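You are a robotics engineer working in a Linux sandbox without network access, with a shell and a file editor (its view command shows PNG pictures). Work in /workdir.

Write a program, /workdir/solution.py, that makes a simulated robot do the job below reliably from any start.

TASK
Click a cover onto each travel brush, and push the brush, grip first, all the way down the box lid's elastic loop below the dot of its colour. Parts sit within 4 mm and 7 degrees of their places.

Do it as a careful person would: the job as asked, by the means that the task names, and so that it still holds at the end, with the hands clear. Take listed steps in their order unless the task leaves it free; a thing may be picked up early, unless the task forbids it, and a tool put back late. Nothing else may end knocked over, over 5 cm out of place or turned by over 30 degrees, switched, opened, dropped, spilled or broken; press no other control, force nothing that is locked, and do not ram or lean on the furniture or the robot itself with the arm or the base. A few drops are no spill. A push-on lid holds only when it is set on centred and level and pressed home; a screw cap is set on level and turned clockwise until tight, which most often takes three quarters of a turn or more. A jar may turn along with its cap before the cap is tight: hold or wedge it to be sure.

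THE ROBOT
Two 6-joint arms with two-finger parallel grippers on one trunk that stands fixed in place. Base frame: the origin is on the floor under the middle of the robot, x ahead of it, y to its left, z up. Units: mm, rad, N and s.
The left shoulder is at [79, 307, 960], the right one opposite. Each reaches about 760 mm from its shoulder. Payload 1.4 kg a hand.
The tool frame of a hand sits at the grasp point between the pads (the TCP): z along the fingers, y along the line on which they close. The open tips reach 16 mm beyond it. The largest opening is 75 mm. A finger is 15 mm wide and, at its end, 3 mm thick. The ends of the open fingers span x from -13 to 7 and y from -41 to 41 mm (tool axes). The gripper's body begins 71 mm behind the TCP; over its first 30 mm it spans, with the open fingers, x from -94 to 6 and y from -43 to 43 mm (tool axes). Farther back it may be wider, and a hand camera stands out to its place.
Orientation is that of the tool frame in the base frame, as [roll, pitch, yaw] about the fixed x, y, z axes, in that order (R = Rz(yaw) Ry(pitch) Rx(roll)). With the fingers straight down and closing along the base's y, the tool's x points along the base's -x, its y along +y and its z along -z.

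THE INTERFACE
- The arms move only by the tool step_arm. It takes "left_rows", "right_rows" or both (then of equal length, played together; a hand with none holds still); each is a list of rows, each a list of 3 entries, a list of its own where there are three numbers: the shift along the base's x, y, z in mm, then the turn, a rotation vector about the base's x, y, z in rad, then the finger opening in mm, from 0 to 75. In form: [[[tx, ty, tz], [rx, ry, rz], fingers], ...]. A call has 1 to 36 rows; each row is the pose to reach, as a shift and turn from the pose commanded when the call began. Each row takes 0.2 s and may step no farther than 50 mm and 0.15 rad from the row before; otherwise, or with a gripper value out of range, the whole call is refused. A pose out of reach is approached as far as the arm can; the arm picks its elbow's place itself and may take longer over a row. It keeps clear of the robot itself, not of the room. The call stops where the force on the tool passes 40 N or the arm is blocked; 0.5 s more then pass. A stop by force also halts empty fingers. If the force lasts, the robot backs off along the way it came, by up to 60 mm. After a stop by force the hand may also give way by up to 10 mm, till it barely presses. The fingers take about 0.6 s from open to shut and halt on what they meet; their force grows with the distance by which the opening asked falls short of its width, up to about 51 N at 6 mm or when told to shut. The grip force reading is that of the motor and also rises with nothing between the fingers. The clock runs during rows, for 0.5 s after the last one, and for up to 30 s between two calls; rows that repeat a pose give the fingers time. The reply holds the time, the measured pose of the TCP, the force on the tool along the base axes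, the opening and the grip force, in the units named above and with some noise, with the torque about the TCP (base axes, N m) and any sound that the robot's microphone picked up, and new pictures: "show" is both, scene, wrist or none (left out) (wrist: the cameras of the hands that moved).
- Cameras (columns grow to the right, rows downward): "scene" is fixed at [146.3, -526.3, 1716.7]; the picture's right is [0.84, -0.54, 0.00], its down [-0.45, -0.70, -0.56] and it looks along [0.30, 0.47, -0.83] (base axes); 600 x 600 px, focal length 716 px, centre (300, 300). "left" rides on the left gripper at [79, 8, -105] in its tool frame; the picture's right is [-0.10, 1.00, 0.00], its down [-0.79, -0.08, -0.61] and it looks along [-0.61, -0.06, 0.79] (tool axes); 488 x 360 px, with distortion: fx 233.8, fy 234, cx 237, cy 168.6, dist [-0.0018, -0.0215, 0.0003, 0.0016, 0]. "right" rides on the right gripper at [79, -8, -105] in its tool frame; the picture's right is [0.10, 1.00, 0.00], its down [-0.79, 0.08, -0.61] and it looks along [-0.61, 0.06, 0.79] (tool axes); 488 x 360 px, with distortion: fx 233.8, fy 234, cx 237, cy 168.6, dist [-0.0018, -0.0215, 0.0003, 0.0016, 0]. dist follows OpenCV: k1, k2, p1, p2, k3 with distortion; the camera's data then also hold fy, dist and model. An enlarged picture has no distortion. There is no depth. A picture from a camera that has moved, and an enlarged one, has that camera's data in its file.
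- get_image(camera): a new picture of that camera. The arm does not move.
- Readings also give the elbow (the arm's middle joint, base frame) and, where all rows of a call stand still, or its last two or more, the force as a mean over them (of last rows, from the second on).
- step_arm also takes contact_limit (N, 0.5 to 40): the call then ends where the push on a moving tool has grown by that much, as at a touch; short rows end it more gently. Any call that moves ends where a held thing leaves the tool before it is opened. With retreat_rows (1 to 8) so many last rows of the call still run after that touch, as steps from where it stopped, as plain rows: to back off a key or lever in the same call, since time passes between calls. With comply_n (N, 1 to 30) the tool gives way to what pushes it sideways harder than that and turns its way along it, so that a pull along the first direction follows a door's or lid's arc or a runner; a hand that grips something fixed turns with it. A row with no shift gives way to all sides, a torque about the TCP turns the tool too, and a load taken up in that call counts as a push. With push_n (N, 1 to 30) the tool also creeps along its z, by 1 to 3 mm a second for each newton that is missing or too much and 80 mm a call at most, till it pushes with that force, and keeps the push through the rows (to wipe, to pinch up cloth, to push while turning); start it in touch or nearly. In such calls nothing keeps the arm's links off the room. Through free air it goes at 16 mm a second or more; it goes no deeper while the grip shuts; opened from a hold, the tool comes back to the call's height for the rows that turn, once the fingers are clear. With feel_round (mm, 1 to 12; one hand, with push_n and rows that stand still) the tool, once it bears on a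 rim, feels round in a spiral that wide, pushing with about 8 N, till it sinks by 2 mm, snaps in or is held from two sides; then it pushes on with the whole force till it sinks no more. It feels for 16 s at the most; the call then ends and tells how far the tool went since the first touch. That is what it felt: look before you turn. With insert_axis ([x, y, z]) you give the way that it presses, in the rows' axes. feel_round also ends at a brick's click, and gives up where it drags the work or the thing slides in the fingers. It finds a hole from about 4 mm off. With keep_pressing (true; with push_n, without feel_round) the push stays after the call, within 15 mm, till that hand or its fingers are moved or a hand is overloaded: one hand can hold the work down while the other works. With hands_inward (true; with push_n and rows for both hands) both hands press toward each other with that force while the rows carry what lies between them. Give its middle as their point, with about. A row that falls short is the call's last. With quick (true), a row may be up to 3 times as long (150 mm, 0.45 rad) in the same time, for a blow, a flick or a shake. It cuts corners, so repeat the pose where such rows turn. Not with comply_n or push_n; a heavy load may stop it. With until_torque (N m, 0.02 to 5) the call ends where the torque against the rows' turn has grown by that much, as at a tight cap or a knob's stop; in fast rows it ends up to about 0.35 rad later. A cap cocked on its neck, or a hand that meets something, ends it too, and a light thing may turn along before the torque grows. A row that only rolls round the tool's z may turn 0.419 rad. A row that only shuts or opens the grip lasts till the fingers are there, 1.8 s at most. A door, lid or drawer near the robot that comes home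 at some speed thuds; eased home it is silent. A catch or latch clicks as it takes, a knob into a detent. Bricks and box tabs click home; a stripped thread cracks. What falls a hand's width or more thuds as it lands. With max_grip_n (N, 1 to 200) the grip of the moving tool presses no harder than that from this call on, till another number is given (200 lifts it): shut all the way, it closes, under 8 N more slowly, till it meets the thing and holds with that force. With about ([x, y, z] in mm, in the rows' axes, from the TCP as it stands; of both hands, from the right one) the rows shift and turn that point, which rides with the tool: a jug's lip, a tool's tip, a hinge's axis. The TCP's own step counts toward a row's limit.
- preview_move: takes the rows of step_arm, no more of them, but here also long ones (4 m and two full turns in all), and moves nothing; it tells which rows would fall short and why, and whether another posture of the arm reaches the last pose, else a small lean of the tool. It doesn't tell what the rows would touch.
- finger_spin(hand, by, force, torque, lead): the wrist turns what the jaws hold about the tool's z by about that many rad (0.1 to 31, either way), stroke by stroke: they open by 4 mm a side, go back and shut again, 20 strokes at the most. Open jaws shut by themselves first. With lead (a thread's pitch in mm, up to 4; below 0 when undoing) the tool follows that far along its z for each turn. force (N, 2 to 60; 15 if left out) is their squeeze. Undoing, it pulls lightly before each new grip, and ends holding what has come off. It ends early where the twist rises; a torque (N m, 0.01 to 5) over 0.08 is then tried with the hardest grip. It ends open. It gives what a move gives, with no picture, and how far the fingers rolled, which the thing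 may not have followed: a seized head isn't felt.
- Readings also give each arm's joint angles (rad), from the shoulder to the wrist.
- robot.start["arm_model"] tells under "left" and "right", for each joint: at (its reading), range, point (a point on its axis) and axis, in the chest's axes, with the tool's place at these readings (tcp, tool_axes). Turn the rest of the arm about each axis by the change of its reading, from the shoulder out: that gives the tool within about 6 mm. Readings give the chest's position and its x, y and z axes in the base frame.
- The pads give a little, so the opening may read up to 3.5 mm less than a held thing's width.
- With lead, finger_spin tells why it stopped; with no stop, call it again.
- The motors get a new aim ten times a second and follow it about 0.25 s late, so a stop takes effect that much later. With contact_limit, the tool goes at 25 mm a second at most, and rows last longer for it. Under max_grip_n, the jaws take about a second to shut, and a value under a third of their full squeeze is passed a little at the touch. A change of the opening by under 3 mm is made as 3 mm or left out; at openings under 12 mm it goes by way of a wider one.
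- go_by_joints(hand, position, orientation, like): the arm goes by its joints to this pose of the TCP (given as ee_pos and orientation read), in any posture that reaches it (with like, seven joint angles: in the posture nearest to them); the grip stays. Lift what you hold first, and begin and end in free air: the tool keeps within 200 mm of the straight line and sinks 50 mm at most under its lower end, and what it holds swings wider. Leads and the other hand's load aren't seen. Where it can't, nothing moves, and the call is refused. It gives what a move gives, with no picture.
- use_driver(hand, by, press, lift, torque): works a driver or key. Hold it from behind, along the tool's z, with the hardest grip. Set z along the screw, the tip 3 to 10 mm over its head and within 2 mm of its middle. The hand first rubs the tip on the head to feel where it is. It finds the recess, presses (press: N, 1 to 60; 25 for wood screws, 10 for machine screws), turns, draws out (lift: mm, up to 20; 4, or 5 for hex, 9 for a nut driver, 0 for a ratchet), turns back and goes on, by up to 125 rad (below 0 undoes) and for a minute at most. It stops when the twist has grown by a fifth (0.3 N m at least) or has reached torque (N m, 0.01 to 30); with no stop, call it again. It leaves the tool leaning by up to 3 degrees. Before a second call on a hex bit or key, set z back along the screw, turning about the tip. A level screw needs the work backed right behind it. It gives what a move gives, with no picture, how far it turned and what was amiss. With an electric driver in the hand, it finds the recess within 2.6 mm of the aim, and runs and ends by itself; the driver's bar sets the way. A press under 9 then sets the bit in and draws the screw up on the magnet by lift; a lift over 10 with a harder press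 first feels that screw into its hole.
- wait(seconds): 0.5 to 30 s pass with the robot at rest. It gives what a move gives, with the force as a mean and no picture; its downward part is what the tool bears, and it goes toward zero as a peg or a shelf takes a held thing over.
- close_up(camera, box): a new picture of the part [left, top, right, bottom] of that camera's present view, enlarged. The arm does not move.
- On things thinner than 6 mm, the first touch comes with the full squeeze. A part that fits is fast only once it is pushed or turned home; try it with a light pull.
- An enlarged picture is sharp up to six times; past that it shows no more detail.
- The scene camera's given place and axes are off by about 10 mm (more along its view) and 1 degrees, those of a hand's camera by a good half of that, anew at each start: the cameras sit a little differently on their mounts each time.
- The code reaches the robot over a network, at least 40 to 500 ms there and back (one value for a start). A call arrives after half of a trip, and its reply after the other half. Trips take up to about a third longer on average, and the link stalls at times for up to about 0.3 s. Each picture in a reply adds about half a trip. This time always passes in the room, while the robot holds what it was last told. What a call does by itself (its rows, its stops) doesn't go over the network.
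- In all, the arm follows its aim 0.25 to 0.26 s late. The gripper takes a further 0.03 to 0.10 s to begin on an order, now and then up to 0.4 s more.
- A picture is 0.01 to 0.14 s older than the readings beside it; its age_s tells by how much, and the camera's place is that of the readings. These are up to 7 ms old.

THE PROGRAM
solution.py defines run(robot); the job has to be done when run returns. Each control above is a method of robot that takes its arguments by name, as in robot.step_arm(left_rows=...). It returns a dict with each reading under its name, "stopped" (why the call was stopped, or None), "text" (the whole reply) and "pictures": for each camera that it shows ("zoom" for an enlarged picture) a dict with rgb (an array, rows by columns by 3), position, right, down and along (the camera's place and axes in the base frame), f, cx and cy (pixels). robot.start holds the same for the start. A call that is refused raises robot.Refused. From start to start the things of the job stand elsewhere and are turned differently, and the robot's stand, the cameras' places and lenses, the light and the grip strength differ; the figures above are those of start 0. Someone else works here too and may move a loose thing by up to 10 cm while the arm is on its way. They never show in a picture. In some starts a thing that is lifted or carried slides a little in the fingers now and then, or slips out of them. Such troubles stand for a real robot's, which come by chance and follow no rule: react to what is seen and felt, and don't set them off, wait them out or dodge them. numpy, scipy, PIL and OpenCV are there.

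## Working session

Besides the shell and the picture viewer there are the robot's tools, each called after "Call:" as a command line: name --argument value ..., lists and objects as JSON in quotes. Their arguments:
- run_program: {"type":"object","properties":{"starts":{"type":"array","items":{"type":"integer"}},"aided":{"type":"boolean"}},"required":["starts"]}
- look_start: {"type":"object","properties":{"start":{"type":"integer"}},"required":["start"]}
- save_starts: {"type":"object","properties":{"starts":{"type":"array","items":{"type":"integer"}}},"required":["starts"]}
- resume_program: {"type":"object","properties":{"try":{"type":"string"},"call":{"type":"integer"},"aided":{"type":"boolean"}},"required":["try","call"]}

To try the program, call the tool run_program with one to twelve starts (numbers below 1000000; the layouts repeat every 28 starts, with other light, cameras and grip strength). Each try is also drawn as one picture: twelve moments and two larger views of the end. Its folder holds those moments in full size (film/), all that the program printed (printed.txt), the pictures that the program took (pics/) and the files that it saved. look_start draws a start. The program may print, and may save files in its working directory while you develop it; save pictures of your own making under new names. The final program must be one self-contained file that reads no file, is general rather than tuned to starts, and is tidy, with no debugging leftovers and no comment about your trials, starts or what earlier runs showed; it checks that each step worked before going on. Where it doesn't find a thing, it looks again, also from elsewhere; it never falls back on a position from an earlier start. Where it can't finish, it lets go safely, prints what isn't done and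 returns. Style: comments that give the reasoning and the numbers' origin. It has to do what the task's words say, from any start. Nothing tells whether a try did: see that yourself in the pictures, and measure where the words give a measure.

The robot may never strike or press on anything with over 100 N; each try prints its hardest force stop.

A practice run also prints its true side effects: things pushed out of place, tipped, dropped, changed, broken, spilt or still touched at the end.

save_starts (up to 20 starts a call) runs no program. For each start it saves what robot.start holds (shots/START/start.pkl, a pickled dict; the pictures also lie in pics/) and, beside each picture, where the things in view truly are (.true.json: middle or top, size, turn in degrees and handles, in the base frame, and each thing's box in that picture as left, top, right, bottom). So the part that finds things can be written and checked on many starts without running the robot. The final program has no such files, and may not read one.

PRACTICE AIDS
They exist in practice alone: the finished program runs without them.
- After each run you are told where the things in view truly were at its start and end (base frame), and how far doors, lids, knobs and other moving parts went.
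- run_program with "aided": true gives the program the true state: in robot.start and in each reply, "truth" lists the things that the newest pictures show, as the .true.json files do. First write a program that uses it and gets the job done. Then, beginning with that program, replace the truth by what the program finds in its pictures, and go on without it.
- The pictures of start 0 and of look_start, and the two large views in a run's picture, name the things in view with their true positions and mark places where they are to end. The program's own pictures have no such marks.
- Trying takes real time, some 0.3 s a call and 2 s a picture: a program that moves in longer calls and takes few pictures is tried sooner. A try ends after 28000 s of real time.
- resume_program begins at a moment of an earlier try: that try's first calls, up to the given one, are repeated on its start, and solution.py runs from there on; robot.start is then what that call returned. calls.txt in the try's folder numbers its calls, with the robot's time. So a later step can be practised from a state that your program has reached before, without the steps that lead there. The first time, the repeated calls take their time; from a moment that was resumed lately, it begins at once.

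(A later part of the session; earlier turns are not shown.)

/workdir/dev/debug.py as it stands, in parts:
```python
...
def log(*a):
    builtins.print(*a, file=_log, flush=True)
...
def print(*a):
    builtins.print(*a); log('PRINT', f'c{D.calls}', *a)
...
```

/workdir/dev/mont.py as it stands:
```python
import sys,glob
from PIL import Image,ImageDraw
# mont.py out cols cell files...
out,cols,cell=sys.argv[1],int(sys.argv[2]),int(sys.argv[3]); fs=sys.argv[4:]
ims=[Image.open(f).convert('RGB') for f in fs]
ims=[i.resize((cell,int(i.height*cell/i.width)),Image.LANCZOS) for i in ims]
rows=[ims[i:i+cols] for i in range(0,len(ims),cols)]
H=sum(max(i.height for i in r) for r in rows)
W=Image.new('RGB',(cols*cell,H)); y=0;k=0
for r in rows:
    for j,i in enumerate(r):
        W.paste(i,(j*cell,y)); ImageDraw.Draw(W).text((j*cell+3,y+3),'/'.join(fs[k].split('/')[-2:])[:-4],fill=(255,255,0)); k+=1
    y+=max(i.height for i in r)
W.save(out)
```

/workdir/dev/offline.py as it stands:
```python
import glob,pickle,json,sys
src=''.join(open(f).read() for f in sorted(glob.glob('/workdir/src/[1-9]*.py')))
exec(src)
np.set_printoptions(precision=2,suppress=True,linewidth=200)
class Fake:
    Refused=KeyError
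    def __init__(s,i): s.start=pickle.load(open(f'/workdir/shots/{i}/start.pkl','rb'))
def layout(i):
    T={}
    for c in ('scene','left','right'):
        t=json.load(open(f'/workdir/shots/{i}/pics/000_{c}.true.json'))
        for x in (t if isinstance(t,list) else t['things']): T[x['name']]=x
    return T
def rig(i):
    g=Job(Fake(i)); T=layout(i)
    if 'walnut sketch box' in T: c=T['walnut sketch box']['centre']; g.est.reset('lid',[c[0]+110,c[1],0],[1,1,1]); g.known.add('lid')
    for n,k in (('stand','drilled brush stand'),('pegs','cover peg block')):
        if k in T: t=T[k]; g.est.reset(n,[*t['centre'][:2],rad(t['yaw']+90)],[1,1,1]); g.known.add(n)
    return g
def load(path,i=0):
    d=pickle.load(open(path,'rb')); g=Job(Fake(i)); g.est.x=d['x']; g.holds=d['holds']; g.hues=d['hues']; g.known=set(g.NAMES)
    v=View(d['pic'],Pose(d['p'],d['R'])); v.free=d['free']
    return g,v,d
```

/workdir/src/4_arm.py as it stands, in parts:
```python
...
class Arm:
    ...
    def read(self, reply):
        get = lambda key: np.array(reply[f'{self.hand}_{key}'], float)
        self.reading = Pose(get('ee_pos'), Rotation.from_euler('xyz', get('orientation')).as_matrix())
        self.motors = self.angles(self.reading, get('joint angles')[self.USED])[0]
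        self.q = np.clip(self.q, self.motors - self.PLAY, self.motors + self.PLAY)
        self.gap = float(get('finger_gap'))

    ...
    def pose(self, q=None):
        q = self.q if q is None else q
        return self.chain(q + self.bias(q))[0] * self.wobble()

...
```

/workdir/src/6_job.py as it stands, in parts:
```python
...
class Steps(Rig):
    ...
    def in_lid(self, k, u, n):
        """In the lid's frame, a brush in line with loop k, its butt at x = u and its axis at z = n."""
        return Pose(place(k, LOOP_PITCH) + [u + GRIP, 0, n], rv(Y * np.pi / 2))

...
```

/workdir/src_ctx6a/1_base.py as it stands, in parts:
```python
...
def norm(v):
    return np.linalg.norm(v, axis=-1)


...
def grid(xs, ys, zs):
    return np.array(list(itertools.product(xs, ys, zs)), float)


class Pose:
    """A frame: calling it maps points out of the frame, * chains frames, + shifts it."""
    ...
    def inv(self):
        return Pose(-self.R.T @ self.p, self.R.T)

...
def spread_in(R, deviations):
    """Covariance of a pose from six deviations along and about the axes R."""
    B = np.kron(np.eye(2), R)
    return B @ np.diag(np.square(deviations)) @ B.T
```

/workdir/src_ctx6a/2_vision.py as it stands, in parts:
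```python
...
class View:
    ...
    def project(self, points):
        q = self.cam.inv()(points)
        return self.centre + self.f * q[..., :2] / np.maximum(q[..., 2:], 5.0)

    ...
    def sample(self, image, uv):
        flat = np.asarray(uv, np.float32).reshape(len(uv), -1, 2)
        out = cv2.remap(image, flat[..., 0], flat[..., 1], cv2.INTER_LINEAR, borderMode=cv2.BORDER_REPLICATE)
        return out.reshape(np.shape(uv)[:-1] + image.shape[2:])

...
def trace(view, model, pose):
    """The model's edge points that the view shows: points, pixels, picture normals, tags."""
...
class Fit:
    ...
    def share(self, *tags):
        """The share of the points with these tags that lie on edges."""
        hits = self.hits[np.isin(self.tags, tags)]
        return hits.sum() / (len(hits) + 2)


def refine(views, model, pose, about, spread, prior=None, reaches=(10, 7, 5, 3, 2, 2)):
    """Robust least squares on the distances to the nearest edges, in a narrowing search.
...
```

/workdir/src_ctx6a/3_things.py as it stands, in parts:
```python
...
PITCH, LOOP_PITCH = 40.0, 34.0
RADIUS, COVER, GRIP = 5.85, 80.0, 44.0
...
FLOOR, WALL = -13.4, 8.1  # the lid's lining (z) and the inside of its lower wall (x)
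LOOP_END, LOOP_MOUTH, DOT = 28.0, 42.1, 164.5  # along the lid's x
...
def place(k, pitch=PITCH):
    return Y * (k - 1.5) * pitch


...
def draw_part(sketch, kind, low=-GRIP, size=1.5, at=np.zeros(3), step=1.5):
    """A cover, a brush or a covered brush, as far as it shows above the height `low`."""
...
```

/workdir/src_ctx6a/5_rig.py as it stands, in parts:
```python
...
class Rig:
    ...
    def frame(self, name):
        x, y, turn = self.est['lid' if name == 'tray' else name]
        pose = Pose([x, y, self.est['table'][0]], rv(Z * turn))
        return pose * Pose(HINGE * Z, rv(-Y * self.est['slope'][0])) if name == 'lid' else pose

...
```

Call:
run_program --starts '[1,3,6,20]'

```text
start 1: the program ran to its end; ended at 1075 s after 527 calls; force stops 0; side effects: none; picture: runs/029_start1/film.png
truly, at the start (base frame, mm): walnut sketch box middle [340.0, -140.0, 760.0], turned -90.0 degrees; red travel brush middle [395.0, 63.0, 798.0], turned -77.0 degrees; yellow travel brush middle [378.0, 141.0, 799.0], turned -77.0 degrees; green travel brush middle [404.0, 24.0, 800.0], turned -77.0 degrees; blue travel brush middle [386.0, 102.0, 801.0], turned -77.0 degrees; brass travel cover middle [349.0, -319.0, 798.0], turned -86.0 degrees; brass travel cover middle [352.0, -359.0, 798.0], turned -86.0 degrees; brass travel cover middle [355.0, -399.0, 798.0], turned -86.0 degrees; brass travel cover middle [358.0, -439.0, 798.0], turned -86.0 degrees; cover peg block middle [353.0, -379.0, 759.0], turned -86.0 degrees; blue brush loop middle [482.0, -191.0, 795.0], slid to -0.0 (shut 0.0, open 3.0); green brush loop middle [482.0, -157.0, 795.0], slid to -0.0 (shut 0.0, open 3.0); yellow brush loop middle [482.0, -123.0, 795.0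], slid to -0.0 (shut 0.0, open 3.0); walnut box lid middle [547.0, -140.0, 832.0], turned to 145.0 degrees (shut 0.0, open 145.0); label middle [566.0, 445.0, 815.0], turned -90.0 degrees; red brush loop middle [482.0, -89.0, 795.0], slid to -0.0 (shut 0.0, open 3.0)
truly, at the end (base frame, mm): walnut sketch box middle [340.0, -140.0, 760.0], turned -90.0 degrees; red travel brush middle [499.0, -89.0, 805.0], turned -112.0 degrees; yellow travel brush middle [500.0, -122.0, 806.0], turned -130.0 degrees; green travel brush middle [404.0, 24.0, 800.0], turned -77.0 degrees; blue travel brush middle [502.0, -191.0, 807.0], turned 97.0 degrees; brass travel cover middle [531.0, -122.0, 827.0], turned -104.0 degrees; brass travel cover middle [531.0, -191.0, 827.0], turned 146.0 degrees; brass travel cover middle [219.0, -553.0, 746.0], turned 65.0 degrees; brass travel cover middle [531.0, -89.0, 827.0], turned -75.0 degrees; cover peg block middle [353.0, -379.0, 759.0], turned -86.0 degrees; blue brush loop middle [482.0, -191.0, 795.0], slid to 0.1 (shut 0.0, open 3.0); green brush loop middle [482.0, -157.0, 795.0], slid to -0.0 (shut 0.0, open 3.0); yellow brush loop middle [482.0, -123.0, 795.0], slid to 0.1 (shut 0.0, open 3.0); walnut box lid middle [547.0, -140.0, 832.0], turned to 145.0 degrees (shut 0.0, open 145.0); red brush loop middle [482.0, -89.0, 795.0], slid to 0.1 (shut 0.0, open 3.0); label middle [566.0, 445.0, 815.0], turned -90.0 degrees
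truly, parts that move: blue brush loop slides from 0 (shut) to 3 (open) mm: -0 at the start, -0 to 1 on the way, 0.1 at the end; green brush loop slides from 0 (shut) to 3 (open) mm: -0 at the start, -0 to -0 on the way, -0 at the end; yellow brush loop slides from 0 (shut) to 3 (open) mm: -0 at the start, -0 to 0.3 on the way, 0.1 at the end; walnut box lid turns from 0 (shut) to 145 (open) degrees: 145 at the start, 145 to 145 on the way, 145 at the end; red brush loop slides from 0 (shut) to 3 (open) mm: -0 at the start, -0 to 0.9 on the way, 0.1 at the end; first toggle clip turns from 0 (shut) to 115 (open) degrees: 115 at the start, 115 to 115 on the way, 115 at the end; teal mailer right inner wall turns from 90 (shut) to 0 (open) degrees: 0 at the start, 0 to 0 on the way, 0 at the end; teal mailer right wall top turns from 90 (shut) to 0 (open) degrees: 0 at the start, 0 to 0 on the way, 0 at the end
Trouble: the brush stand is not where it was
Trouble: the peg block is not where it was
Trouble: injected slip
Trouble: injected slip
Trouble: the box is not where it was
Not done: no covered brush is home in loop 3 (from the left).

start 3: the program ran to its end; ended at 1299 s after 723 calls; force stops 0; side effects: none; picture: runs/029_start3/film.png
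truly, at the start (base frame, mm): walnut sketch box middle [440.0, -40.0, 760.0], turned -90.0 degrees; red travel brush middle [520.0, 174.0, 798.0], turned -82.0 degrees; yellow travel brush middle [509.0, 253.0, 799.0], turned -82.0 degrees; green travel brush middle [526.0, 134.0, 800.0], turned -82.0 degrees; blue travel brush middle [514.0, 213.0, 801.0], turned -82.0 degrees; brass travel cover middle [443.0, -213.0, 798.0], turned -76.0 degrees; brass travel cover middle [453.0, -251.0, 798.0], turned -76.0 degrees; brass travel cover middle [462.0, -290.0, 798.0], turned -76.0 degrees; brass travel cover middle [472.0, -329.0, 798.0], turned -76.0 degrees; cover peg block middle [458.0, -271.0, 759.0], turned -76.0 degrees; drilled brush stand middle [517.0, 194.0, 757.0], turned -82.0 degrees; red brush loop middle [582.0, 11.0, 795.0], slid to -0.0 (shut 0.0, open 3.0); blue brush loop middle [582.0, -91.0, 795.0], slid to -0.0 (shut 0.0, open 3.0); green brush loop middle [582.0, -57.0, 795.0], slid to -0.0 (shut 0.0, open 3.0); yellow brush loop middle [582.0, -23.0, 795.0], slid to -0.0 (shut 0.0, open 3.0); walnut box lid middle [647.0, -40.0, 832.0], turned to 145.0 degrees (shut 0.0, open 145.0)
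truly, at the end (base frame, mm): walnut sketch box middle [437.0, -41.0, 760.0], turned -90.0 degrees; red travel brush middle [596.0, 10.0, 805.0], turned -131.0 degrees; yellow travel brush middle [597.0, -24.0, 806.0], turned -131.0 degrees; green travel brush middle [526.0, 134.0, 800.0], turned -78.0 degrees; blue travel brush middle [599.0, -91.0, 807.0], turned 49.0 degrees; brass travel cover middle [627.0, -24.0, 827.0], turned -93.0 degrees; brass travel cover middle [628.0, -91.0, 827.0], turned 86.0 degrees; brass travel cover middle [515.0, -214.0, 754.0], turned 93.0 degrees; brass travel cover middle [627.0, 10.0, 827.0], turned -94.0 degrees; cover peg block middle [457.0, -271.0, 759.0], turned -76.0 degrees; drilled brush stand middle [517.0, 193.0, 757.0], turned -82.0 degrees; blue brush loop middle [579.0, -91.0, 795.0], slid to 0.1 (shut 0.0, open 3.0)
truly, parts that move: red brush loop slides from 0 (shut) to 3 (open) mm: -0 at the start, -0 to 2.8 on the way, 0.1 at the end; blue brush loop slides from 0 (shut) to 3 (open) mm: -0 at the start, -0 to 1.1 on the way, 0.1 at the end; green brush loop slides from 0 (shut) to 3 (open) mm: -0 at the start, -0 to -0 on the way, -0 at the end; yellow brush loop slides from 0 (shut) to 3 (open) mm: -0 at the start, -0 to 2.5 on the way, 0.1 at the end; walnut box lid turns from 0 (shut) to 145 (open) degrees: 145 at the start, 145 to 145 on the way, 145 at the end; first toggle clip turns from 0 (shut) to 115 (open) degrees: 115 at the start, 115 to 115 on the way, 115 at the end; third toggle clip turns from 0 (shut) to 115 (open) degrees: 115 at the start, 115 to 115 on the way, 115 at the end
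Trouble: the brush stand is not where it was
Trouble: the peg block is not where it was
Trouble: injected slip
Trouble: injected slip
Trouble: the left hand gripped nothing
Trouble: the box is not where it was
Not done: no covered brush is home in loop 3 (from the left).

start 6: the program ran to its end; ended at 982 s after 520 calls; force stops 0; side effects: none; picture: runs/029_start6/film.png
truly, at the start (base frame, mm): walnut sketch box middle [340.0, 10.0, 760.0], turned -90.0 degrees; red travel brush middle [405.0, 228.0, 798.0], turned -68.0 degrees; yellow travel brush middle [375.0, 303.0, 799.0], turned -68.0 degrees; green travel brush middle [420.0, 191.0, 800.0], turned -68.0 degrees; blue travel brush middle [390.0, 266.0, 801.0], turned -68.0 degrees; brass travel cover middle [373.0, -164.0, 798.0], turned -86.0 degrees; brass travel cover middle [376.0, -204.0, 798.0], turned -86.0 degrees; brass travel cover middle [379.0, -244.0, 798.0], turned -86.0 degrees; brass travel cover middle [382.0, -283.0, 798.0], turned -86.0 degrees; blue brush loop middle [482.0, -41.0, 795.0], slid to -0.0 (shut 0.0, open 3.0); green brush loop middle [482.0, -7.0, 795.0], slid to -0.0 (shut 0.0, open 3.0); cover peg block middle [378.0, -224.0, 759.0], turned -86.0 degrees; red brush loop middle [482.0, 61.0, 795.0], slid to -0.0 (shut 0.0, open 3.0); yellow brush loop middle [482.0, 27.0, 795.0], slid to -0.0 (shut 0.0, open 3.0); drilled brush stand middle [398.0, 247.0, 757.0], turned -68.0 degrees; walnut box lid middle [547.0, 10.0, 832.0], turned to 145.0 degrees (shut 0.0, open 145.0)
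truly, at the end (base frame, mm): walnut sketch box middle [340.0, 10.0, 760.0], turned -90.0 degrees; red travel brush middle [405.0, 229.0, 798.0], turned -70.0 degrees; yellow travel brush middle [500.0, 27.0, 806.0], turned -131.0 degrees; green travel brush middle [420.0, 191.0, 800.0], turned -68.0 degrees; blue travel brush middle [365.0, -112.0, 746.0], turned 121.0 degrees; brass travel cover middle [530.0, 26.0, 827.0], turned -103.0 degrees; brass travel cover middle [336.0, -130.0, 746.0], turned 121.0 degrees; brass travel cover middle [380.0, -243.0, 798.0], turned -86.0 degrees; brass travel cover middle [383.0, -283.0, 798.0], turned -86.0 degrees; cover peg block middle [379.0, -223.0, 759.0], turned -86.0 degrees; drilled brush stand middle [398.0, 247.0, 757.0], turned -68.0 degrees; blue brush loop middle [482.0, -41.0, 795.0], slid to -0.0 (shut 0.0, open 3.0); first toggle clip middle [520.0, -545.0, 773.0], turned to 115.0 degrees (shut 0.0, open 115.0); green brush loop middle [482.0, -7.0, 795.0], slid to -0.0 (shut 0.0, open 3.0); label middle [566.0, 595.0, 815.0], turned -90.0 degrees; steel brush washer middle [572.0, -545.0, 773.0], turned -90.0 degrees
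truly, parts that move: blue brush loop slides from 0 (shut) to 3 (open) mm: -0 at the start, -0 to -0 on the way, -0 at the end; green brush loop slides from 0 (shut) to 3 (open) mm: -0 at the start, -0 to -0 on the way, -0 at the end; red brush loop slides from 0 (shut) to 3 (open) mm: -0 at the start, -0 to -0 on the way, -0 at the end; yellow brush loop slides from 0 (shut) to 3 (open) mm: -0 at the start, -0 to 1 on the way, 0.1 at the end; walnut box lid turns from 0 (shut) to 145 (open) degrees: 145 at the start, 145 to 145 on the way, 145 at the end; first toggle clip turns from 0 (shut) to 115 (open) degrees: 115 at the start, 115 to 115 on the way, 115 at the end; third toggle clip turns from 0 (shut) to 115 (open) degrees: 115 at the start, 115 to 115 on the way, 115 at the end; teal mailer right inner wall turns from 90 (shut) to 0 (open) degrees: 0 at the start, 0 to 0 on the way, 0 at the end
Trouble: the brush stand is not where it was
Trouble: the peg block is not where it was
Trouble: injected slip
Trouble: the left hand did not see the part that it was to take
Trouble: the left hand did not see the part that it was to take
Trouble: the left hand did not see the part that it was to take
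Trouble: the left hand did not see the part that it was to take
Trouble: the left hand did not see the part that it was to take
Trouble: the left hand did not see the part that it was to take
Trouble: the left hand did not see the part that it was to take
Trouble: the left hand did not see the part that it was to take
Not done: no covered brush is home in loop 1, 3, 4 (from the left).

start 20: the program ran to its end; ended at 1074 s after 618 calls; force stops 0; side effects: none; picture: runs/029_start20/film.png
truly, at the start (base frame, mm): walnut sketch box middle [290.0, -90.0, 760.0], turned -90.0 degrees; red travel brush middle [361.0, 115.0, 798.0], turned -69.0 degrees; yellow travel brush middle [332.0, 190.0, 799.0], turned -69.0 degrees; green travel brush middle [375.0, 78.0, 800.0], turned -69.0 degrees; blue travel brush middle [346.0, 153.0, 801.0], turned -69.0 degrees; brass travel cover middle [354.0, -260.0, 798.0], turned -88.0 degrees; brass travel cover middle [356.0, -300.0, 798.0], turned -88.0 degrees; brass travel cover middle [357.0, -340.0, 798.0], turned -88.0 degrees; brass travel cover middle [358.0, -379.0, 798.0], turned -88.0 degrees; blue brush loop middle [432.0, -141.0, 795.0], slid to -0.0 (shut 0.0, open 3.0); green brush loop middle [432.0, -107.0, 795.0], slid to -0.0 (shut 0.0, open 3.0); red brush loop middle [432.0, -39.0, 795.0], slid to -0.0 (shut 0.0, open 3.0); cover peg block middle [356.0, -320.0, 759.0], turned -88.0 degrees; yellow brush loop middle [432.0, -73.0, 795.0], slid to -0.0 (shut 0.0, open 3.0); walnut box lid middle [497.0, -90.0, 832.0], turned to 145.0 degrees (shut 0.0, open 145.0); drilled brush stand middle [354.0, 134.0, 757.0], turned -69.0 degrees
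truly, at the end (base frame, mm): walnut sketch box middle [290.0, -90.0, 760.0], turned -90.0 degrees; red travel brush middle [449.0, -38.0, 805.0], turned -111.0 degrees; yellow travel brush middle [450.0, -72.0, 806.0], turned -112.0 degrees; green travel brush middle [451.0, -106.0, 806.0], turned -105.0 degrees; blue travel brush middle [452.0, -141.0, 807.0], turned -19.0 degrees; brass travel cover middle [481.0, -72.0, 827.0], turned -93.0 degrees; brass travel cover middle [481.0, -141.0, 827.0], turned 45.0 degrees; brass travel cover middle [481.0, -38.0, 827.0], turned 83.0 degrees; brass travel cover middle [481.0, -107.0, 827.0], turned -94.0 degrees; cover peg block middle [358.0, -319.0, 759.0], turned -89.0 degrees; blue brush loop middle [433.0, -141.0, 795.0], slid to 0.1 (shut 0.0, open 3.0); green brush loop middle [432.0, -107.0, 795.0], slid to 0.2 (shut 0.0, open 3.0); walnut box lid middle [498.0, -90.0, 832.0], turned to 145.0 degrees (shut 0.0, open 145.0); label middle [516.0, 495.0, 815.0], turned -90.0 degrees; yellow brush loop middle [432.0, -73.0, 795.0], slid to 0.1 (shut 0.0, open 3.0); drilled brush stand middle [354.0, 134.0, 757.0], turned -69.0 degrees
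truly, parts that move: blue brush loop slides from 0 (shut) to 3 (open) mm: -0 at the start, -0 to 0.6 on the way, 0.1 at the end; green brush loop slides from 0 (shut) to 3 (open) mm: -0 at the start, -0 to 0.6 on the way, 0.2 at the end; red brush loop slides from 0 (shut) to 3 (open) mm: -0 at the start, -0 to 0.2 on the way, 0.1 at the end; yellow brush loop slides from 0 (shut) to 3 (open) mm: -0 at the start, -0 to 0.8 on the way, 0.1 at the end; walnut box lid turns from 0 (shut) to 145 (open) degrees: 145 at the start, 145 to 145 on the way, 145 at the end; third toggle clip turns from 0 (shut) to 115 (open) degrees: 115 at the start, 115 to 115 on the way, 115 at the end
Trouble: the brush stand is not where it was
Trouble: the peg block is not where it was
Trouble: injected slip
Trouble: injected slip
Trouble: the box is not where it was
Done: a covered brush of the right colour was seen at the bottom of each loop.
```

```bash
cd /workdir; for d in runs/029_*; do echo $d; grep -E "^##|PRINT|STOP|SURPRISE|== (take_out|lay_down|pick_up|search|find)" $d/log.txt | tail -n +4 | cut -c1-150; done
```

```text
runs/029_start1
      STOCK lid ['hidden', 'hidden', 'hidden', 'hidden'] SURPRISE [None, None, None, None]
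## shifted stand [-60, 70, -0.1]
PRINT c47 Trouble: the brush stand is not where it was
== find c52 t98.6 stand ccc- bbbb ----
## short push
      STOCK lid [None, None, 'amiss', None] SURPRISE [None, None, np.float64(23.373852209675306), None]
      STOCK lid [None, None, 'amiss', None] SURPRISE [None, None, np.float64(12.074680014871092), None]
== take_out c151 t293.0 2 ccc- bbb- --a-
## shifted pegs [50, 60, 0.1]
PRINT c193 Trouble: the peg block is not where it was
== find c198 t377.2 pegs ccc- bbb- --h-
## drop left covered [327. -28. 978.]
PRINT c278 Trouble: injected slip
== search c291 t560.1 cc-- bb-- --h-
## guess [ 338. -150.  755.] ('covered', array([ 336., -152.,  758.]), array([-0.12, -0.99, -0.  ]))
== pick_up c295 t570.2 covered cc-- bb-- --h-
## pick_up True
== lay_down c306 t597.1 left cc-- bb-- --h-
== search c310 t613.0 cc-- bb-- --h-
## guess [ 402. -140.  755.] ('covered', array([ 402., -142.,  756.]), array([ 1.  , -0.05, -0.  ]))
== pick_up c315 t630.0 covered cc-- bb-- --h-
## pick_up True
## drop right cover [ 315. -351.  883.]
PRINT c368 Trouble: injected slip
== search c382 t763.1 c--- bb-- h-h-
## guess [ 594. -116.  870.] None
## guess [698. 366. 749.] None
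## guess [620. 512. 749.] None
## shifted lid [40, -50, 0.05]
PRINT c483 Trouble: the box is not where it was
== find c488 t982.9 lid ---- b--- h-h-
PRINT c527 Not done: no covered brush is home in loop 3 (from the left).
runs/029_start20
## shifted stand [-60, 70, -0.1]
PRINT c48 Trouble: the brush stand is not where it was
== find c53 t83.4 stand ccc- bbbb ----
## short push
      STOCK lid [None, None, 'amiss', None] SURPRISE [None, None, np.float64(19.59686491863431), None]
      STOCK lid [None, None, 'amiss', None] SURPRISE [None, None, np.float64(19.549505504480976), None]
== take_out c143 t247.4 2 ccc- bbb- --a-
## shifted pegs [50, 60, 0.1]
PRINT c196 Trouble: the peg block is not where it was
== find c201 t331.1 pegs ccc- bbb- --h-
## drop left covered [326. -30. 976.]
PRINT c275 Trouble: injected slip
== search c288 t486.3 cc-- bb-- --h-
## guess [ 336. -118.  756.] ('covered', array([ 335., -115.,  758.]), array([-0.11, -0.99,  0.  ]))
== pick_up c292 t495.6 covered cc-- bb-- --h-
## pick_up True
== lay_down c315 t533.5 left cc-- bb-- --h-
== search c320 t551.2 cc-- bb-- --h-
## guess [332. -78. 756.] ('covered', array([332., -76., 758.]), array([0.77, 0.64, 0.  ]))
== pick_up c325 t567.2 covered cc-- bb-- --h-
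## pick_up True
## drop right cover [ 302. -294.  882.]
PRINT c381 Trouble: injected slip
== search c395 t687.6 c--- bb-- h-h-
## guess [ 444. -270.  750.] ('cover', array([ 443., -264.,  749.]), array([-0.29,  0.96,  0.  ]))
== pick_up c399 t697.5 cover c--- bb-- h-h-
## pick_up True
## shifted lid [40, -50, 0.05]
PRINT c468 Trouble: the box is not where it was
== find c473 t822.5 lid c--- b--- h-h-
PRINT c618 Done: a covered brush of the right colour was seen at the bottom of each loop.
runs/029_start3
## shifted stand [-60, 70, -0.1]
PRINT c46 Trouble: the brush stand is not where it was
== find c51 t86.2 stand ccc- bbbb ----
## short push
## shifted pegs [50, 60, 0.1]
PRINT c193 Trouble: the peg block is not where it was
== find c198 t331.5 pegs ccc- bbb- --h-
## drop left covered [362. -27. 975.]
PRINT c294 Trouble: injected slip
== search c307 t524.0 cc-- bb-- --h-
## guess [372. -26. 751.] None
## guess [688.  -6. 861.] None
## guess [366. -54. 751.] ('covered', array([365., -48., 753.]), array([-0.15, -0.99, -0.  ]))
== pick_up c319 t558.5 covered cc-- bb-- --h-
## pick_up True
== lay_down c361 t621.2 left cc-- bb-- --h-
== search c366 t639.6 cc-- bb-- --h-
## guess [502. -12. 751.] ('covered', array([501., -12., 752.]), array([0.84, 0.54, 0.  ]))
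== pick_up c371 t655.8 covered cc-- bb-- --h-
## pick_up True
## drop right cover [ 431. -230.  878.]
PRINT c429 Trouble: injected slip
      STOCK lid ['home', None, 'amiss', None] SURPRISE [np.float64(7.9570582902454134), None, np.float64(11.470691393865422), None]
      STOCK lid ['home', None, None, None] SURPRISE [np.float64(7.99299222983916), None, np.float64(11.470691393865422), None]
      STOCK lid ['home', None, 'amiss', None] SURPRISE [np.float64(7.887936089835648), None, np.float64(20.3479807958729), None]
== take_out c447 t789.9 2 c--- bb-- h-a-
== search c486 t851.5 c--- bb-- h-h-
## guess [698. -12. 871.] None
## guess [276. -26. 745.] ('cover', array([273., -28., 745.]), array([ 0.01, -1.  ,  0.  ]))
== pick_up c498 t884.8 cover c--- bb-- h-h-
PRINT c515 Trouble: the left hand gripped nothing
== search c528 t942.4 c--- bb-- h-h-
## guess [694. -10. 868.] None
## guess [276. -26. 745.] None
## guess [698. -12. 871.] None
## guess [ 518. -208.  745.] None
## guess [ 522. -222.  745.] None
## guess [ 524. -200.  745.] None
## shifted lid [40, -50, 0.05]
PRINT c663 Trouble: the box is not where it was
== find c668 t1197.9 lid ---- b--- h-h-
PRINT c723 Not done: no covered brush is home in loop 3 (from the left).
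runs/029_start6
## shifted stand [-60, 70, -0.1]
PRINT c46 Trouble: the brush stand is not where it was
== find c51 t81.1 stand ccc- bbbb ----
## short push
      STOCK lid [None, None, 'amiss', None] SURPRISE [None, None, np.float64(19.445309726145183), None]
## shifted pegs [50, 60, 0.1]
PRINT c170 Trouble: the peg block is not where it was
== find c175 t278.7 pegs ccc- bbb- --h-
      STOCK lid [None, None, 'amiss', None] SURPRISE [None, None, np.float64(19.502882196821474), None]
      STOCK lid [None, None, 'amiss', None] SURPRISE [None, None, np.float64(19.38299054941149), None]
== take_out c188 t308.9 2 ccc- bbb- --a-
## drop left covered [326. -30. 975.]
PRINT c325 Trouble: injected slip
== search c338 t536.9 cc-- bb-- --h-
## guess [ 340. -134.  747.] ('covered', array([ 335., -134.,  748.]), array([-0.85, -0.52, -0.  ]))
== pick_up c342 t545.8 covered cc-- bb-- --h-
PRINT c347 Trouble: the left hand did not see the part that it was to take
== search c360 t588.2 cc-- bb-- --h-
## guess [698. 558. 747.] None
## guess [ 338. -136.  747.] ('covered', array([ 335., -135.,  748.]), array([-0.85, -0.52, -0.  ]))
== pick_up c368 t613.6 covered cc-- bb-- --h-
PRINT c373 Trouble: the left hand did not see the part that it was to take
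== search c386 t656.0 cc-- bb-- --h-
## guess [ 338. -136.  747.] ('covered', array([ 335., -135.,  748.]), array([-0.85, -0.52, -0.  ]))
== pick_up c390 t664.8 covered cc-- bb-- --h-
PRINT c395 Trouble: the left hand did not see the part that it was to take
== search c408 t707.5 cc-- bb-- --h-
## guess [ 342. -134.  747.] ('covered', array([ 335., -135.,  748.]), array([-0.85, -0.52, -0.  ]))
== pick_up c412 t716.3 covered cc-- bb-- --h-
PRINT c417 Trouble: the left hand did not see the part that it was to take
== search c430 t758.8 cc-- bb-- --h-
## guess [ 342. -134.  747.] ('covered', array([ 335., -135.,  748.]), array([-0.85, -0.52, -0.  ]))
== pick_up c434 t767.6 covered cc-- bb-- --h-
PRINT c439 Trouble: the left hand did not see the part that it was to take
== search c452 t810.3 cc-- bb-- --h-
## guess [698. 558. 747.] None
## guess [ 340. -134.  747.] ('covered', array([ 336., -134.,  747.]), array([-0.85, -0.52,  0.  ]))
== pick_up c460 t835.7 covered cc-- bb-- --h-
PRINT c465 Trouble: the left hand did not see the part that it was to take
== search c478 t878.1 cc-- bb-- --h-
## guess [698. 558. 747.] None
## guess [ 338. -136.  747.] ('covered', array([ 335., -135.,  748.]), array([-0.85, -0.52, -0.  ]))
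== pick_up c486 t903.5 covered cc-- bb-- --h-
PRINT c491 Trouble: the left hand did not see the part that it was to take
== search c504 t946.0 cc-- bb-- --h-
## guess [ 338. -136.  747.] ('covered', array([ 335., -135.,  748.]), array([-0.85, -0.52, -0.  ]))
== pick_up c508 t955.0 covered cc-- bb-- --h-
PRINT c513 Trouble: the left hand did not see the part that it was to take
PRINT c520 Not done: no covered brush is home in loop 1, 3, 4 (from the left).
```

```bash
cd /workdir; cat > /tmp/t.py <<'EOF'
exec(open('/workdir/dev/offline.py').read())
ims=[]
for f in sorted(glob.glob('/workdir/runs/029_start[136]/*stock_lid.pkl')):
    g,view,d=load(f); frame=Pose(d['fp'],d['fR']); k=2
    if not d['holds']['lid'][2]: continue
    home = frame * g.in_lid(k, WALL, FLOOR + RADIUS)
    fits = [refine([view], lambda sketch: draw_part(sketch, 'covered', -8), home + u * frame.R[:, 0], 0 * Z,
                       spread_in(home.R, [0.5, 1.0, 2.0, 0.03, 0.005, 0.001]), reaches=(5, 3, 2, 2)) for u in range(0, 33, 4)]
    print(f[18:], ' '.join('%.0f:%.0f/%.2f'%(frame.inv()(x.pose(-GRIP*Z))[0],(x.hits-.5).sum(),x.share('cover.','seam')) for x in fits))
    if 'start6' in f or 'start3' in f:
        im=cv2.resize(view.rgb,None,fx=2,fy=2,interpolation=cv2.INTER_CUBIC)
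        for p in trace(view,lambda sketch: draw_part(sketch, 'covered', -8),max(fits,key=lambda x:(x.hits-.5).sum()).pose)[1]: cv2.circle(im,tuple((p*2+.5).astype(int)),1,(0,255,0),-1)
        cv2.imwrite('/tmp/l_%s_%s.jpg'%(f.split('/')[3][-1],f.split('/')[4][:3]),im[...,::-1])
EOF
python3 /tmp/t.py; ls /tmp/l_*; grep -A3 "== approach c34[0-9]" runs/029_start6/log.txt | cut -c1-170;  grep -B12 -A12 "== pick_up c498" runs/029_start3/log.txt | cut -c1-170
```

```text
start1/051_stock_lid.pkl 8:17/0.11 13:17/0.24 16:11/0.13 20:7/0.06 23:21/0.83 28:4/0.32 32:4/0.52 36:-8/0.01 40:-9/0.00
start1/052_stock_lid.pkl 8:14/0.07 12:16/0.23 16:10/0.17 21:10/0.44 23:15/0.78 27:0/0.31 32:1/0.57 36:-12/0.00 40:-13/0.00
start1/063_stock_lid.pkl 8:26/0.85 12:14/0.53 15:9/0.40 20:-5/0.01 24:-9/0.00 28:-13/0.03 32:-8/0.45 36:-20/0.00 40:-22/0.08
start1/072_stock_lid.pkl 8:26/0.82 12:15/0.56 15:9/0.38 20:-5/0.01 24:-8/0.01 28:-13/0.00 32:-8/0.44 36:-18/0.05 40:-22/0.00
start1/097_stock_lid.pkl 8:26/0.85 12:12/0.47 15:7/0.36 20:-6/0.00 24:-8/0.01 28:-14/0.00 32:-8/0.47 36:-20/0.00 40:-23/0.01
start1/121_stock_lid.pkl 8:26/0.89 12:12/0.48 15:5/0.36 20:-8/0.01 24:-10/0.02 28:-16/0.01 32:-11/0.46 36:-23/0.00 40:-22/0.02
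start1/133_stock_lid.pkl 8:26/0.90 12:14/0.56 15:5/0.38 20:-8/0.01 24:-12/0.01 28:-16/0.00 32:-10/0.45 36:-21/0.06 40:-22/0.01
start1/170_stock_lid.pkl 8:42/0.55 12:26/0.14 15:30/0.45 20:14/0.02 24:8/0.02 28:3/0.01 31:9/0.47 36:-4/0.05 40:-9/0.09
start1/179_stock_lid.pkl 8:29/0.90 12:14/0.44 15:11/0.41 20:-3/0.00 24:-6/0.06 28:-13/0.02 32:-10/0.45 36:-22/0.04 40:-20/0.03
start3/057_stock_lid.pkl 8:16/0.21 12:12/0.22 15:13/0.33 20:13/0.41 22:15/0.53 29:13/0.85 30:12/0.84 36:-8/0.06 41:-1/0.25
start3/066_stock_lid.pkl 8:20/0.33 13:15/0.30 17:11/0.22 20:13/0.41 22:15/0.52 29:12/0.84 30:12/0.82 36:-9/0.04 41:0/0.29
start3/098_stock_lid.pkl 8:17/0.24 12:13/0.21 16:14/0.34 20:13/0.41 22:15/0.53 29:12/0.85 30:12/0.83 36:-9/0.03 41:3/0.37
start3/125_stock_lid.pkl 9:16/0.32 12:9/0.14 15:-29/0.23 20:-25/0.65 24:-38/0.07 28:-32/0.43 30:-31/0.44 36:-41/0.06 40:-54/0.19
start3/137_stock_lid.pkl 8:13/0.14 11:13/0.23 16:-9/0.04 21:-27/0.66 24:-41/0.01 28:-34/0.43 30:-33/0.44 36:-43/0.04 40:-49/0.29
start3/138_stock_lid.pkl 8:-20/0.08 13:-19/0.21 16:-24/0.08 21:-18/0.62 24:-31/0.07 28:-20/0.54 32:-31/0.06 36:-28/0.08 40:-24/0.26
start3/139_stock_lid.pkl 8:17/0.09 11:19/0.19 16:16/0.01 20:30/0.67 24:15/0.24 28:16/0.41 31:13/0.43 36:2/0.02 40:1/0.01
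start3/149_stock_lid.pkl 8:16/0.54 12:-1/0.02 15:5/0.40 20:-9/0.01 24:-11/0.06 29:-7/0.44 32:-17/0.08 36:-18/0.07 41:-7/0.44
start3/167_stock_lid.pkl 8:16/0.57 12:-1/0.01 15:4/0.42 20:-10/0.00 24:-12/0.04 29:-7/0.45 32:-17/0.10 36:-20/0.03 42:-5/0.47
start3/227_stock_lid.pkl 8:43/0.45 12:7/0.21 15:10/0.50 20:-6/0.02 24:-12/0.03 30:-10/0.54 32:-19/0.11 36:-16/0.05 42:1/0.39
start3/236_stock_lid.pkl 8:19/0.53 12:1/0.00 15:7/0.40 20:-6/0.03 24:-9/0.01 29:-4/0.52 32:-18/0.06 36:-18/0.09 42:-2/0.61
start6/056_stock_lid.pkl 8:27/0.14 12:24/0.10 17:21/0.14 19:35/0.86 24:17/0.31 27:15/0.41 32:13/0.45 36:1/0.00 40:-0/0.02
start6/057_stock_lid.pkl 8:13/0.17 12:10/0.11 17:12/0.44 19:12/0.53 23:0/0.23 27:-1/0.38 31:-4/0.46 36:-16/0.01 41:-13/0.06
start6/066_stock_lid.pkl 8:22/0.12 12:20/0.06 18:24/0.37 20:29/0.66 24:11/0.20 27:12/0.39 32:7/0.45 36:-4/0.00 40:-4/0.05
start6/067_stock_lid.pkl 8:12/0.14 12:10/0.15 17:12/0.43 19:13/0.55 23:3/0.35 27:0/0.41 31:-2/0.45 36:-14/0.00 40:-15/0.00
start6/077_stock_lid.pkl 8:33/0.83 12:17/0.38 15:12/0.36 20:-0/0.02 24:-4/0.00 28:-9/0.02 32:-3/0.49 36:-18/0.02 40:-18/0.05
start6/109_stock_lid.pkl 8:35/0.87 12:19/0.43 15:15/0.37 20:1/0.02 24:-3/0.00 28:-8/0.01 32:-3/0.47 36:-18/0.02 40:-19/0.03
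start6/122_stock_lid.pkl 8:31/0.89 12:13/0.31 15:12/0.39 20:-2/0.03 24:-4/0.09 28:-11/0.01 32:-5/0.47 36:-18/0.04 40:-20/0.01
start6/135_stock_lid.pkl 8:32/0.85 12:17/0.41 15:13/0.38 20:-1/0.00 24:-4/0.01 28:-9/0.02 32:-4/0.46 36:-18/0.01 40:-19/0.05
start6/148_stock_lid.pkl 8:32/0.83 12:19/0.51 15:14/0.38 20:-0/0.00 24:-2/0.06 28:-8/0.00 32:-2/0.48 36:-18/0.00 40:-17/0.09
start6/161_stock_lid.pkl 8:31/0.86 12:16/0.41 15:12/0.38 20:-2/0.00 24:-5/0.01 28:-10/0.00 32:-4/0.45 36:-18/0.03 40:-18/0.06
start6/174_stock_lid.pkl 8:34/0.87 12:15/0.27 15:14/0.35 20:0/0.00 24:-2/0.03 28:-8/0.01 32:-0/0.55 36:-17/0.01 40:-17/0.02
start6/187_stock_lid.pkl 8:31/0.87 12:14/0.33 15:12/0.36 20:-1/0.00 24:-4/0.02 28:-9/0.01 32:-4/0.45 36:-18/0.03 40:-19/0.01
start6/200_stock_lid.pkl 8:31/0.81 12:14/0.33 15:13/0.42 20:-1/0.02 24:-5/0.00 28:-7/0.10 32:-4/0.45 36:-18/0.04 40:-19/0.00
/tmp/l_3_057.jpg
/tmp/l_3_066.jpg
/tmp/l_3_098.jpg
/tmp/l_3_125.jpg
/tmp/l_3_137.jpg
/tmp/l_3_138.jpg
/tmp/l_3_139.jpg
/tmp/l_3_149.jpg
/tmp/l_3_167.jpg
/tmp/l_3_227.jpg
/tmp/l_3_236.jpg
/tmp/l_6_056.jpg
/tmp/l_6_057.jpg
/tmp/l_6_066.jpg
/tmp/l_6_067.jpg
/tmp/l_6_077.jpg
/tmp/l_6_109.jpg
/tmp/l_6_122.jpg
/tmp/l_6_135.jpg
/tmp/l_6_148.jpg
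/tmp/l_6_161.jpg
/tmp/l_6_174.jpg
/tmp/l_6_187.jpg
/tmp/l_6_200.jpg
== approach c343 t550.7 left covered 70 cc-- bb-- --h-
   [115 c346] covered score 0.72 n 53 at [ 368.6 -118.3  747.6] sd [0.4 0.5 2.2] moved [ 0.   4.   2.6  0.7 -0.   0. ] cover 0.00 grip 0.95 ends 0.82
   [116 c347] covered score 0.72 n 53 at [ 368.6 -118.4  747.4] sd [0.5 0.6 4.2] moved [ 0.2  4.1  2.7  0.5 -0.1  0. ] cover 0.00 grip 0.95 ends 0.82
PRINT c347 Trouble: the left hand did not see the part that it was to take
== take_stock c484 t847.7 lid c--- bb-- h-h-
   [149 c486] lid score 0.89 n 298 at [553.5 -30.4 777.1] sd [0.4 0.2 0.5] moved [ 0.2 -0.2 -2.5  0.6 -0.1  0.4]
      hue -136 -> 0 [ 38.   64.5 134. ]
      hue 45 -> 2 [192.5 150.   35. ]
      STOCK lid ['home', None, 'home', None] expected [np.float64(7.935285260819342), None, np.float64(7.879328632212491), None]
== search c486 t851.5 c--- bb-- h-h-
## guess [698. -12. 871.] None
   [153 c498] cover score 0.48 n 128 at [273.7 -67.2 745.3] sd [0.2 0.5 1.7] moved [-0.2  2.7 -1.2 -0.6 -0.   0. ] cover 0.63 grip 0.00 ends 0.12
   [154 c498] cover score 0.48 n 128 at [272.8  12.4 745.1] sd [0.2 0.5 1.6] moved [ 0.1 -2.7  1.6 -0.7 -0.  -0. ] cover 0.62 grip 0.00 ends 0.17
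   [155 c498] covered score 0.49 n 171 at [273.6 -67.2 745.4] sd [0.2 0.5 1.7] moved [-0.3  2.7 -1.2 -0.5 -0.   0. ] cover 0.63 grip 0.51 ends 0.12
   [156 c498] covered score 0.47 n 198 at [261.1  16.2 744.7] sd [0.1 0.2 1.2] moved [  0.4 -14.4  -2.2  -0.7  -0.   -0. ] cover 0.55 grip 0.47 ends 0.41
## guess [276. -26. 745.] ('cover', array([273., -28., 745.]), array([ 0.01, -1.  ,  0.  ]))
== pick_up c498 t884.8 cover c--- bb-- h-h-
== approach c499 t890.3 left cover 70 c--- bb-- h-h-
   [157 c501] cover score 0.43 n 128 at [269.2  10.3 745.9] sd [0.2 0.9 1.9] moved [-0.8 -3.6  2.1 -0.3 -0.1 -0. ] cover 0.55 grip 0.00 ends 0.15
   [158 c503] cover score 0.56 n 82 at [257.6   9.9 747.2] sd [0.2 1.3 1.7] moved [ -1.3 -11.7   0.2  -0.   -0.   -0. ] cover 0.77 grip 0.00 ends 0.08
   [159 c508] cover score 0.59 n 79 at [249.1  13.7 746.9] sd [0.2 2.4 1.7] moved [ 0.4 -8.4 -3.9 -0.1  0.5 -0. ] cover 0.77 grip 0.00 ends 0.32
   [160 c511] cover score 0.65 n 76 at [245.1  16.5 746.3] sd [0.2 2.3 1.7] moved [ 0.6 -3.9 -2.9  0.1  0.4 -0. ] cover 0.82 grip 0.00 ends 0.53
   [161 c514] cover score 0.65 n 76 at [243.5  17.7 746.1] sd [0.2 2.4 1.7] moved [ 0.3 -1.6 -1.1 -0.   0.2  0. ] cover 0.82 grip 0.00 ends 0.52
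PRINT c515 Trouble: the left hand gripped nothing
== regroup c518 t913.6 c--- bb-- h-h-
== take_stock c521 t920.9 stand c--- bb-- h-h-
   [165 c523] stand score 0.86 n 187 at [518.6 203.4 739.3] sd [0.4 0.2 0.6] moved [-0.   0.  -0.   0.1  0.1  0.1]
      STOCK stand ['brush', 'brush', None, None] expected 
== take_stock c523 t927.2 pegs c--- bb-- h-h-
```

```bash
cd /workdir; python3 dev/mont.py /tmp/m.png 3 600 /tmp/l_3_057.jpg /tmp/l_3_137.jpg /tmp/l_6_057.jpg runs/029_start6/115_*.jpg runs/029_start3/153_*.jpg runs/029_start3/160_*.jpg
```

```text
(no output)
```

View /tmp/m.png

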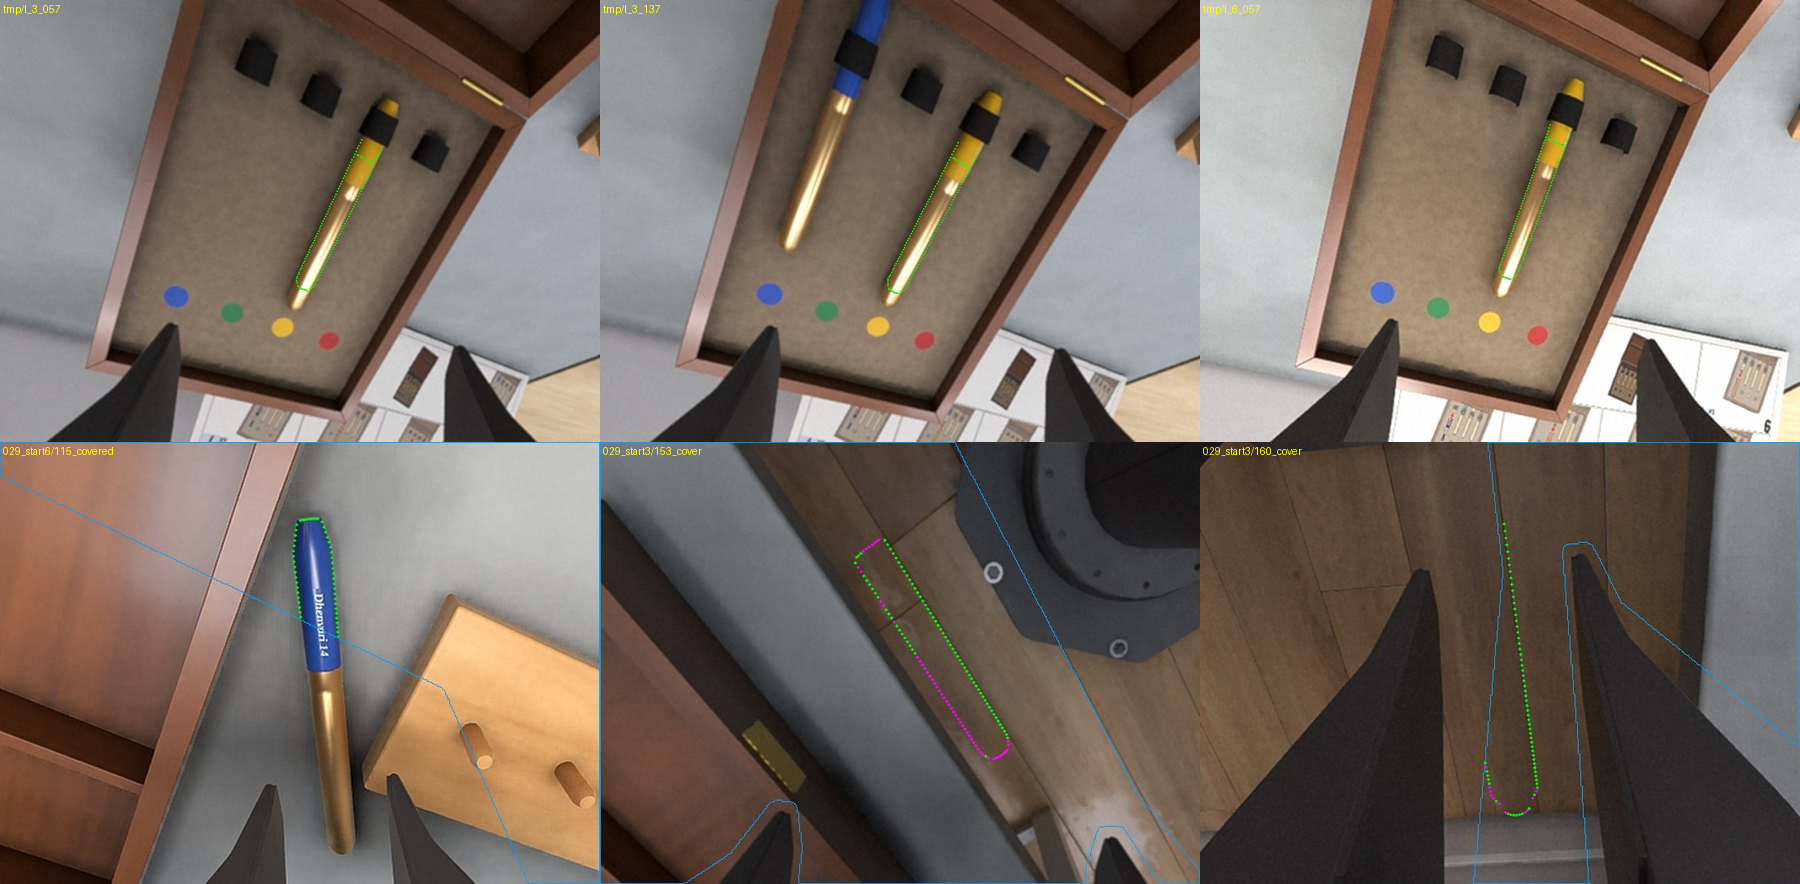

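```bash
cd /workdir; cat > /tmp/t.py <<'EOF'
exec(open('/workdir/dev/offline.py').read())
def depth(view, frame, k):
    u = np.arange(WALL - 3, LOOP_END + 12, 0.5)
    def tone(h):
        points = place(k, LOOP_PITCH) + (u + GRIP + h)[:, None, None] * X + grid((-1, 0, 1), (-3, -1.5, 0, 1.5, 3), [FLOOR + 1.5 * RADIUS])
        return view.sample(view.tones, view.project(frame(points))).mean(1)
    seam, top = norm(tone(-2) - tone(2)), (tone(COVER - 3) - tone(COVER + 2)) @ [1, 0, 1]
    s = seam * top.clip(0); i = s.argmax()
    return u[i], s[i], s[abs(u - u[i]) > 4].max(), u[seam.argmax()], u[top.argmax()], seam[i], top[i]
rows=[]
for f in sorted(glob.glob('/workdir/runs/02[389]_*/*stock_lid.pkl')):
    g,view,d=load(f); frame=Pose(d['fp'],d['fR'])
    for k in range(4):
        r=depth(view,frame,k); rows.append((f[14:-14],k,bool(d['holds']['lid'][k]),*r))
H=[r for r in rows if r[2]]; N=[r for r in rows if not r[2]]
print(len(H), 'u',np.percentile([r[3] for r in H],[0,5,50,90]),'s',np.percentile([r[4] for r in H],[0,5,50]),'ratio',np.percentile([r[5]/r[4] for r in H],[50,95,100]),'none s',np.percentile([r[4] for r in N],[50,95,99,100]))
for r in H:
    if abs(r[3]-8.1)>1.6 or r[5]/r[4]>0.6 or r[4]<0.05: print(r[:3],np.array(r[3:]))
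for r in N:
    if r[4]>0.02: print(r[:3],np.array(r[3:]))
EOF
python3 /tmp/t.py
python3 - <<'EOF'
import glob,re
for d in sorted(glob.glob('/workdir/runs/028_*')):
    last={}; out=[]
    for l in open(d+'/log.txt'):
        if l.startswith('==') and l.split()[1] in('fetch_cover','take_cover','click'): last={}
        if l.startswith('== approach'): last.pop(l.split()[4],None)
        m=re.match(r'\s+seat (\w+) h (\S+) .* slant (\S+)',l)
        if m:
            v=float(m[2]),float(m[3])
            if m[1] in last: out.append((abs(v[0]-last[m[1]][0]),abs(v[1]-last[m[1]][1])))
            last[m[1]]=v
    print(d[-12:],len(out),'max dh %.1f dslant %.1f'%tuple(map(max,zip(*out))))
EOF
```

```text
246 u [7.6  7.6  8.1  8.35] s [0.1  0.16 0.41] ratio [0.03 0.15 0.26] none s [0.   0.01 0.02 0.39]
('029_start1/051', 2, True) [23.1   0.36  0.01 23.1  23.6   0.46  0.8 ]
('029_start1/052', 2, True) [23.1   0.36  0.   23.1  23.6   0.47  0.77]
('029_start20/054', 2, True) [19.6   0.34  0.   19.1  20.1   0.47  0.73]
('029_start20/055', 2, True) [19.6   0.35  0.   19.1  20.1   0.48  0.72]
('029_start3/057', 2, True) [22.6   0.35  0.04 30.1  22.1   0.58  0.6 ]
('029_start3/066', 2, True) [22.6   0.36  0.04 30.1  22.1   0.59  0.61]
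('029_start3/098', 2, True) [22.1   0.36  0.03 30.1  21.6   0.55  0.64]
('029_start3/125', 2, True) [20.6   0.2   0.05 28.6  39.6   0.55  0.37]
('029_start3/137', 2, True) [20.6   0.18  0.05 21.1  39.6   0.55  0.32]
('029_start3/138', 2, True) [20.6   0.14  0.04 28.6  39.6   0.47  0.31]
('029_start3/139', 2, True) [20.1   0.25  0.03 28.1  20.1   0.55  0.46]
('029_start6/056', 2, True) [19.6   0.15  0.   19.1  20.6   0.45  0.32]
('029_start6/057', 2, True) [19.6   0.17  0.   19.1  20.1   0.46  0.36]
('029_start6/066', 2, True) [19.6   0.18  0.01 19.1  20.6   0.47  0.39]
('029_start6/067', 2, True) [19.6   0.18  0.   19.1  20.1   0.46  0.39]
('028_start55555/010', 0, False) [30.1   0.02  0.   12.1  30.6   0.02  1.  ]
('028_start55555/167', 3, False) [8.1  0.39 0.   8.6  7.6  0.82 0.47]
28_start1000 36 max dh 1.0 dslant 1.0
_start123456 48 max dh 1.3 dslant 0.6
28_start2001 45 max dh 1.7 dslant 1.1
8_start30003 45 max dh 1.1 dslant 1.0
8_start40404 36 max dh 1.0 dslant 1.1
8_start55555 58 max dh 0.7 dslant 0.5
8_start65432 45 max dh 0.9 dslant 0.8
_start700007 36 max dh 0.9 dslant 1.1
_start888889 36 max dh 0.9 dslant 1.0
_start999998 42 max dh 2.0 dslant 1.2
```

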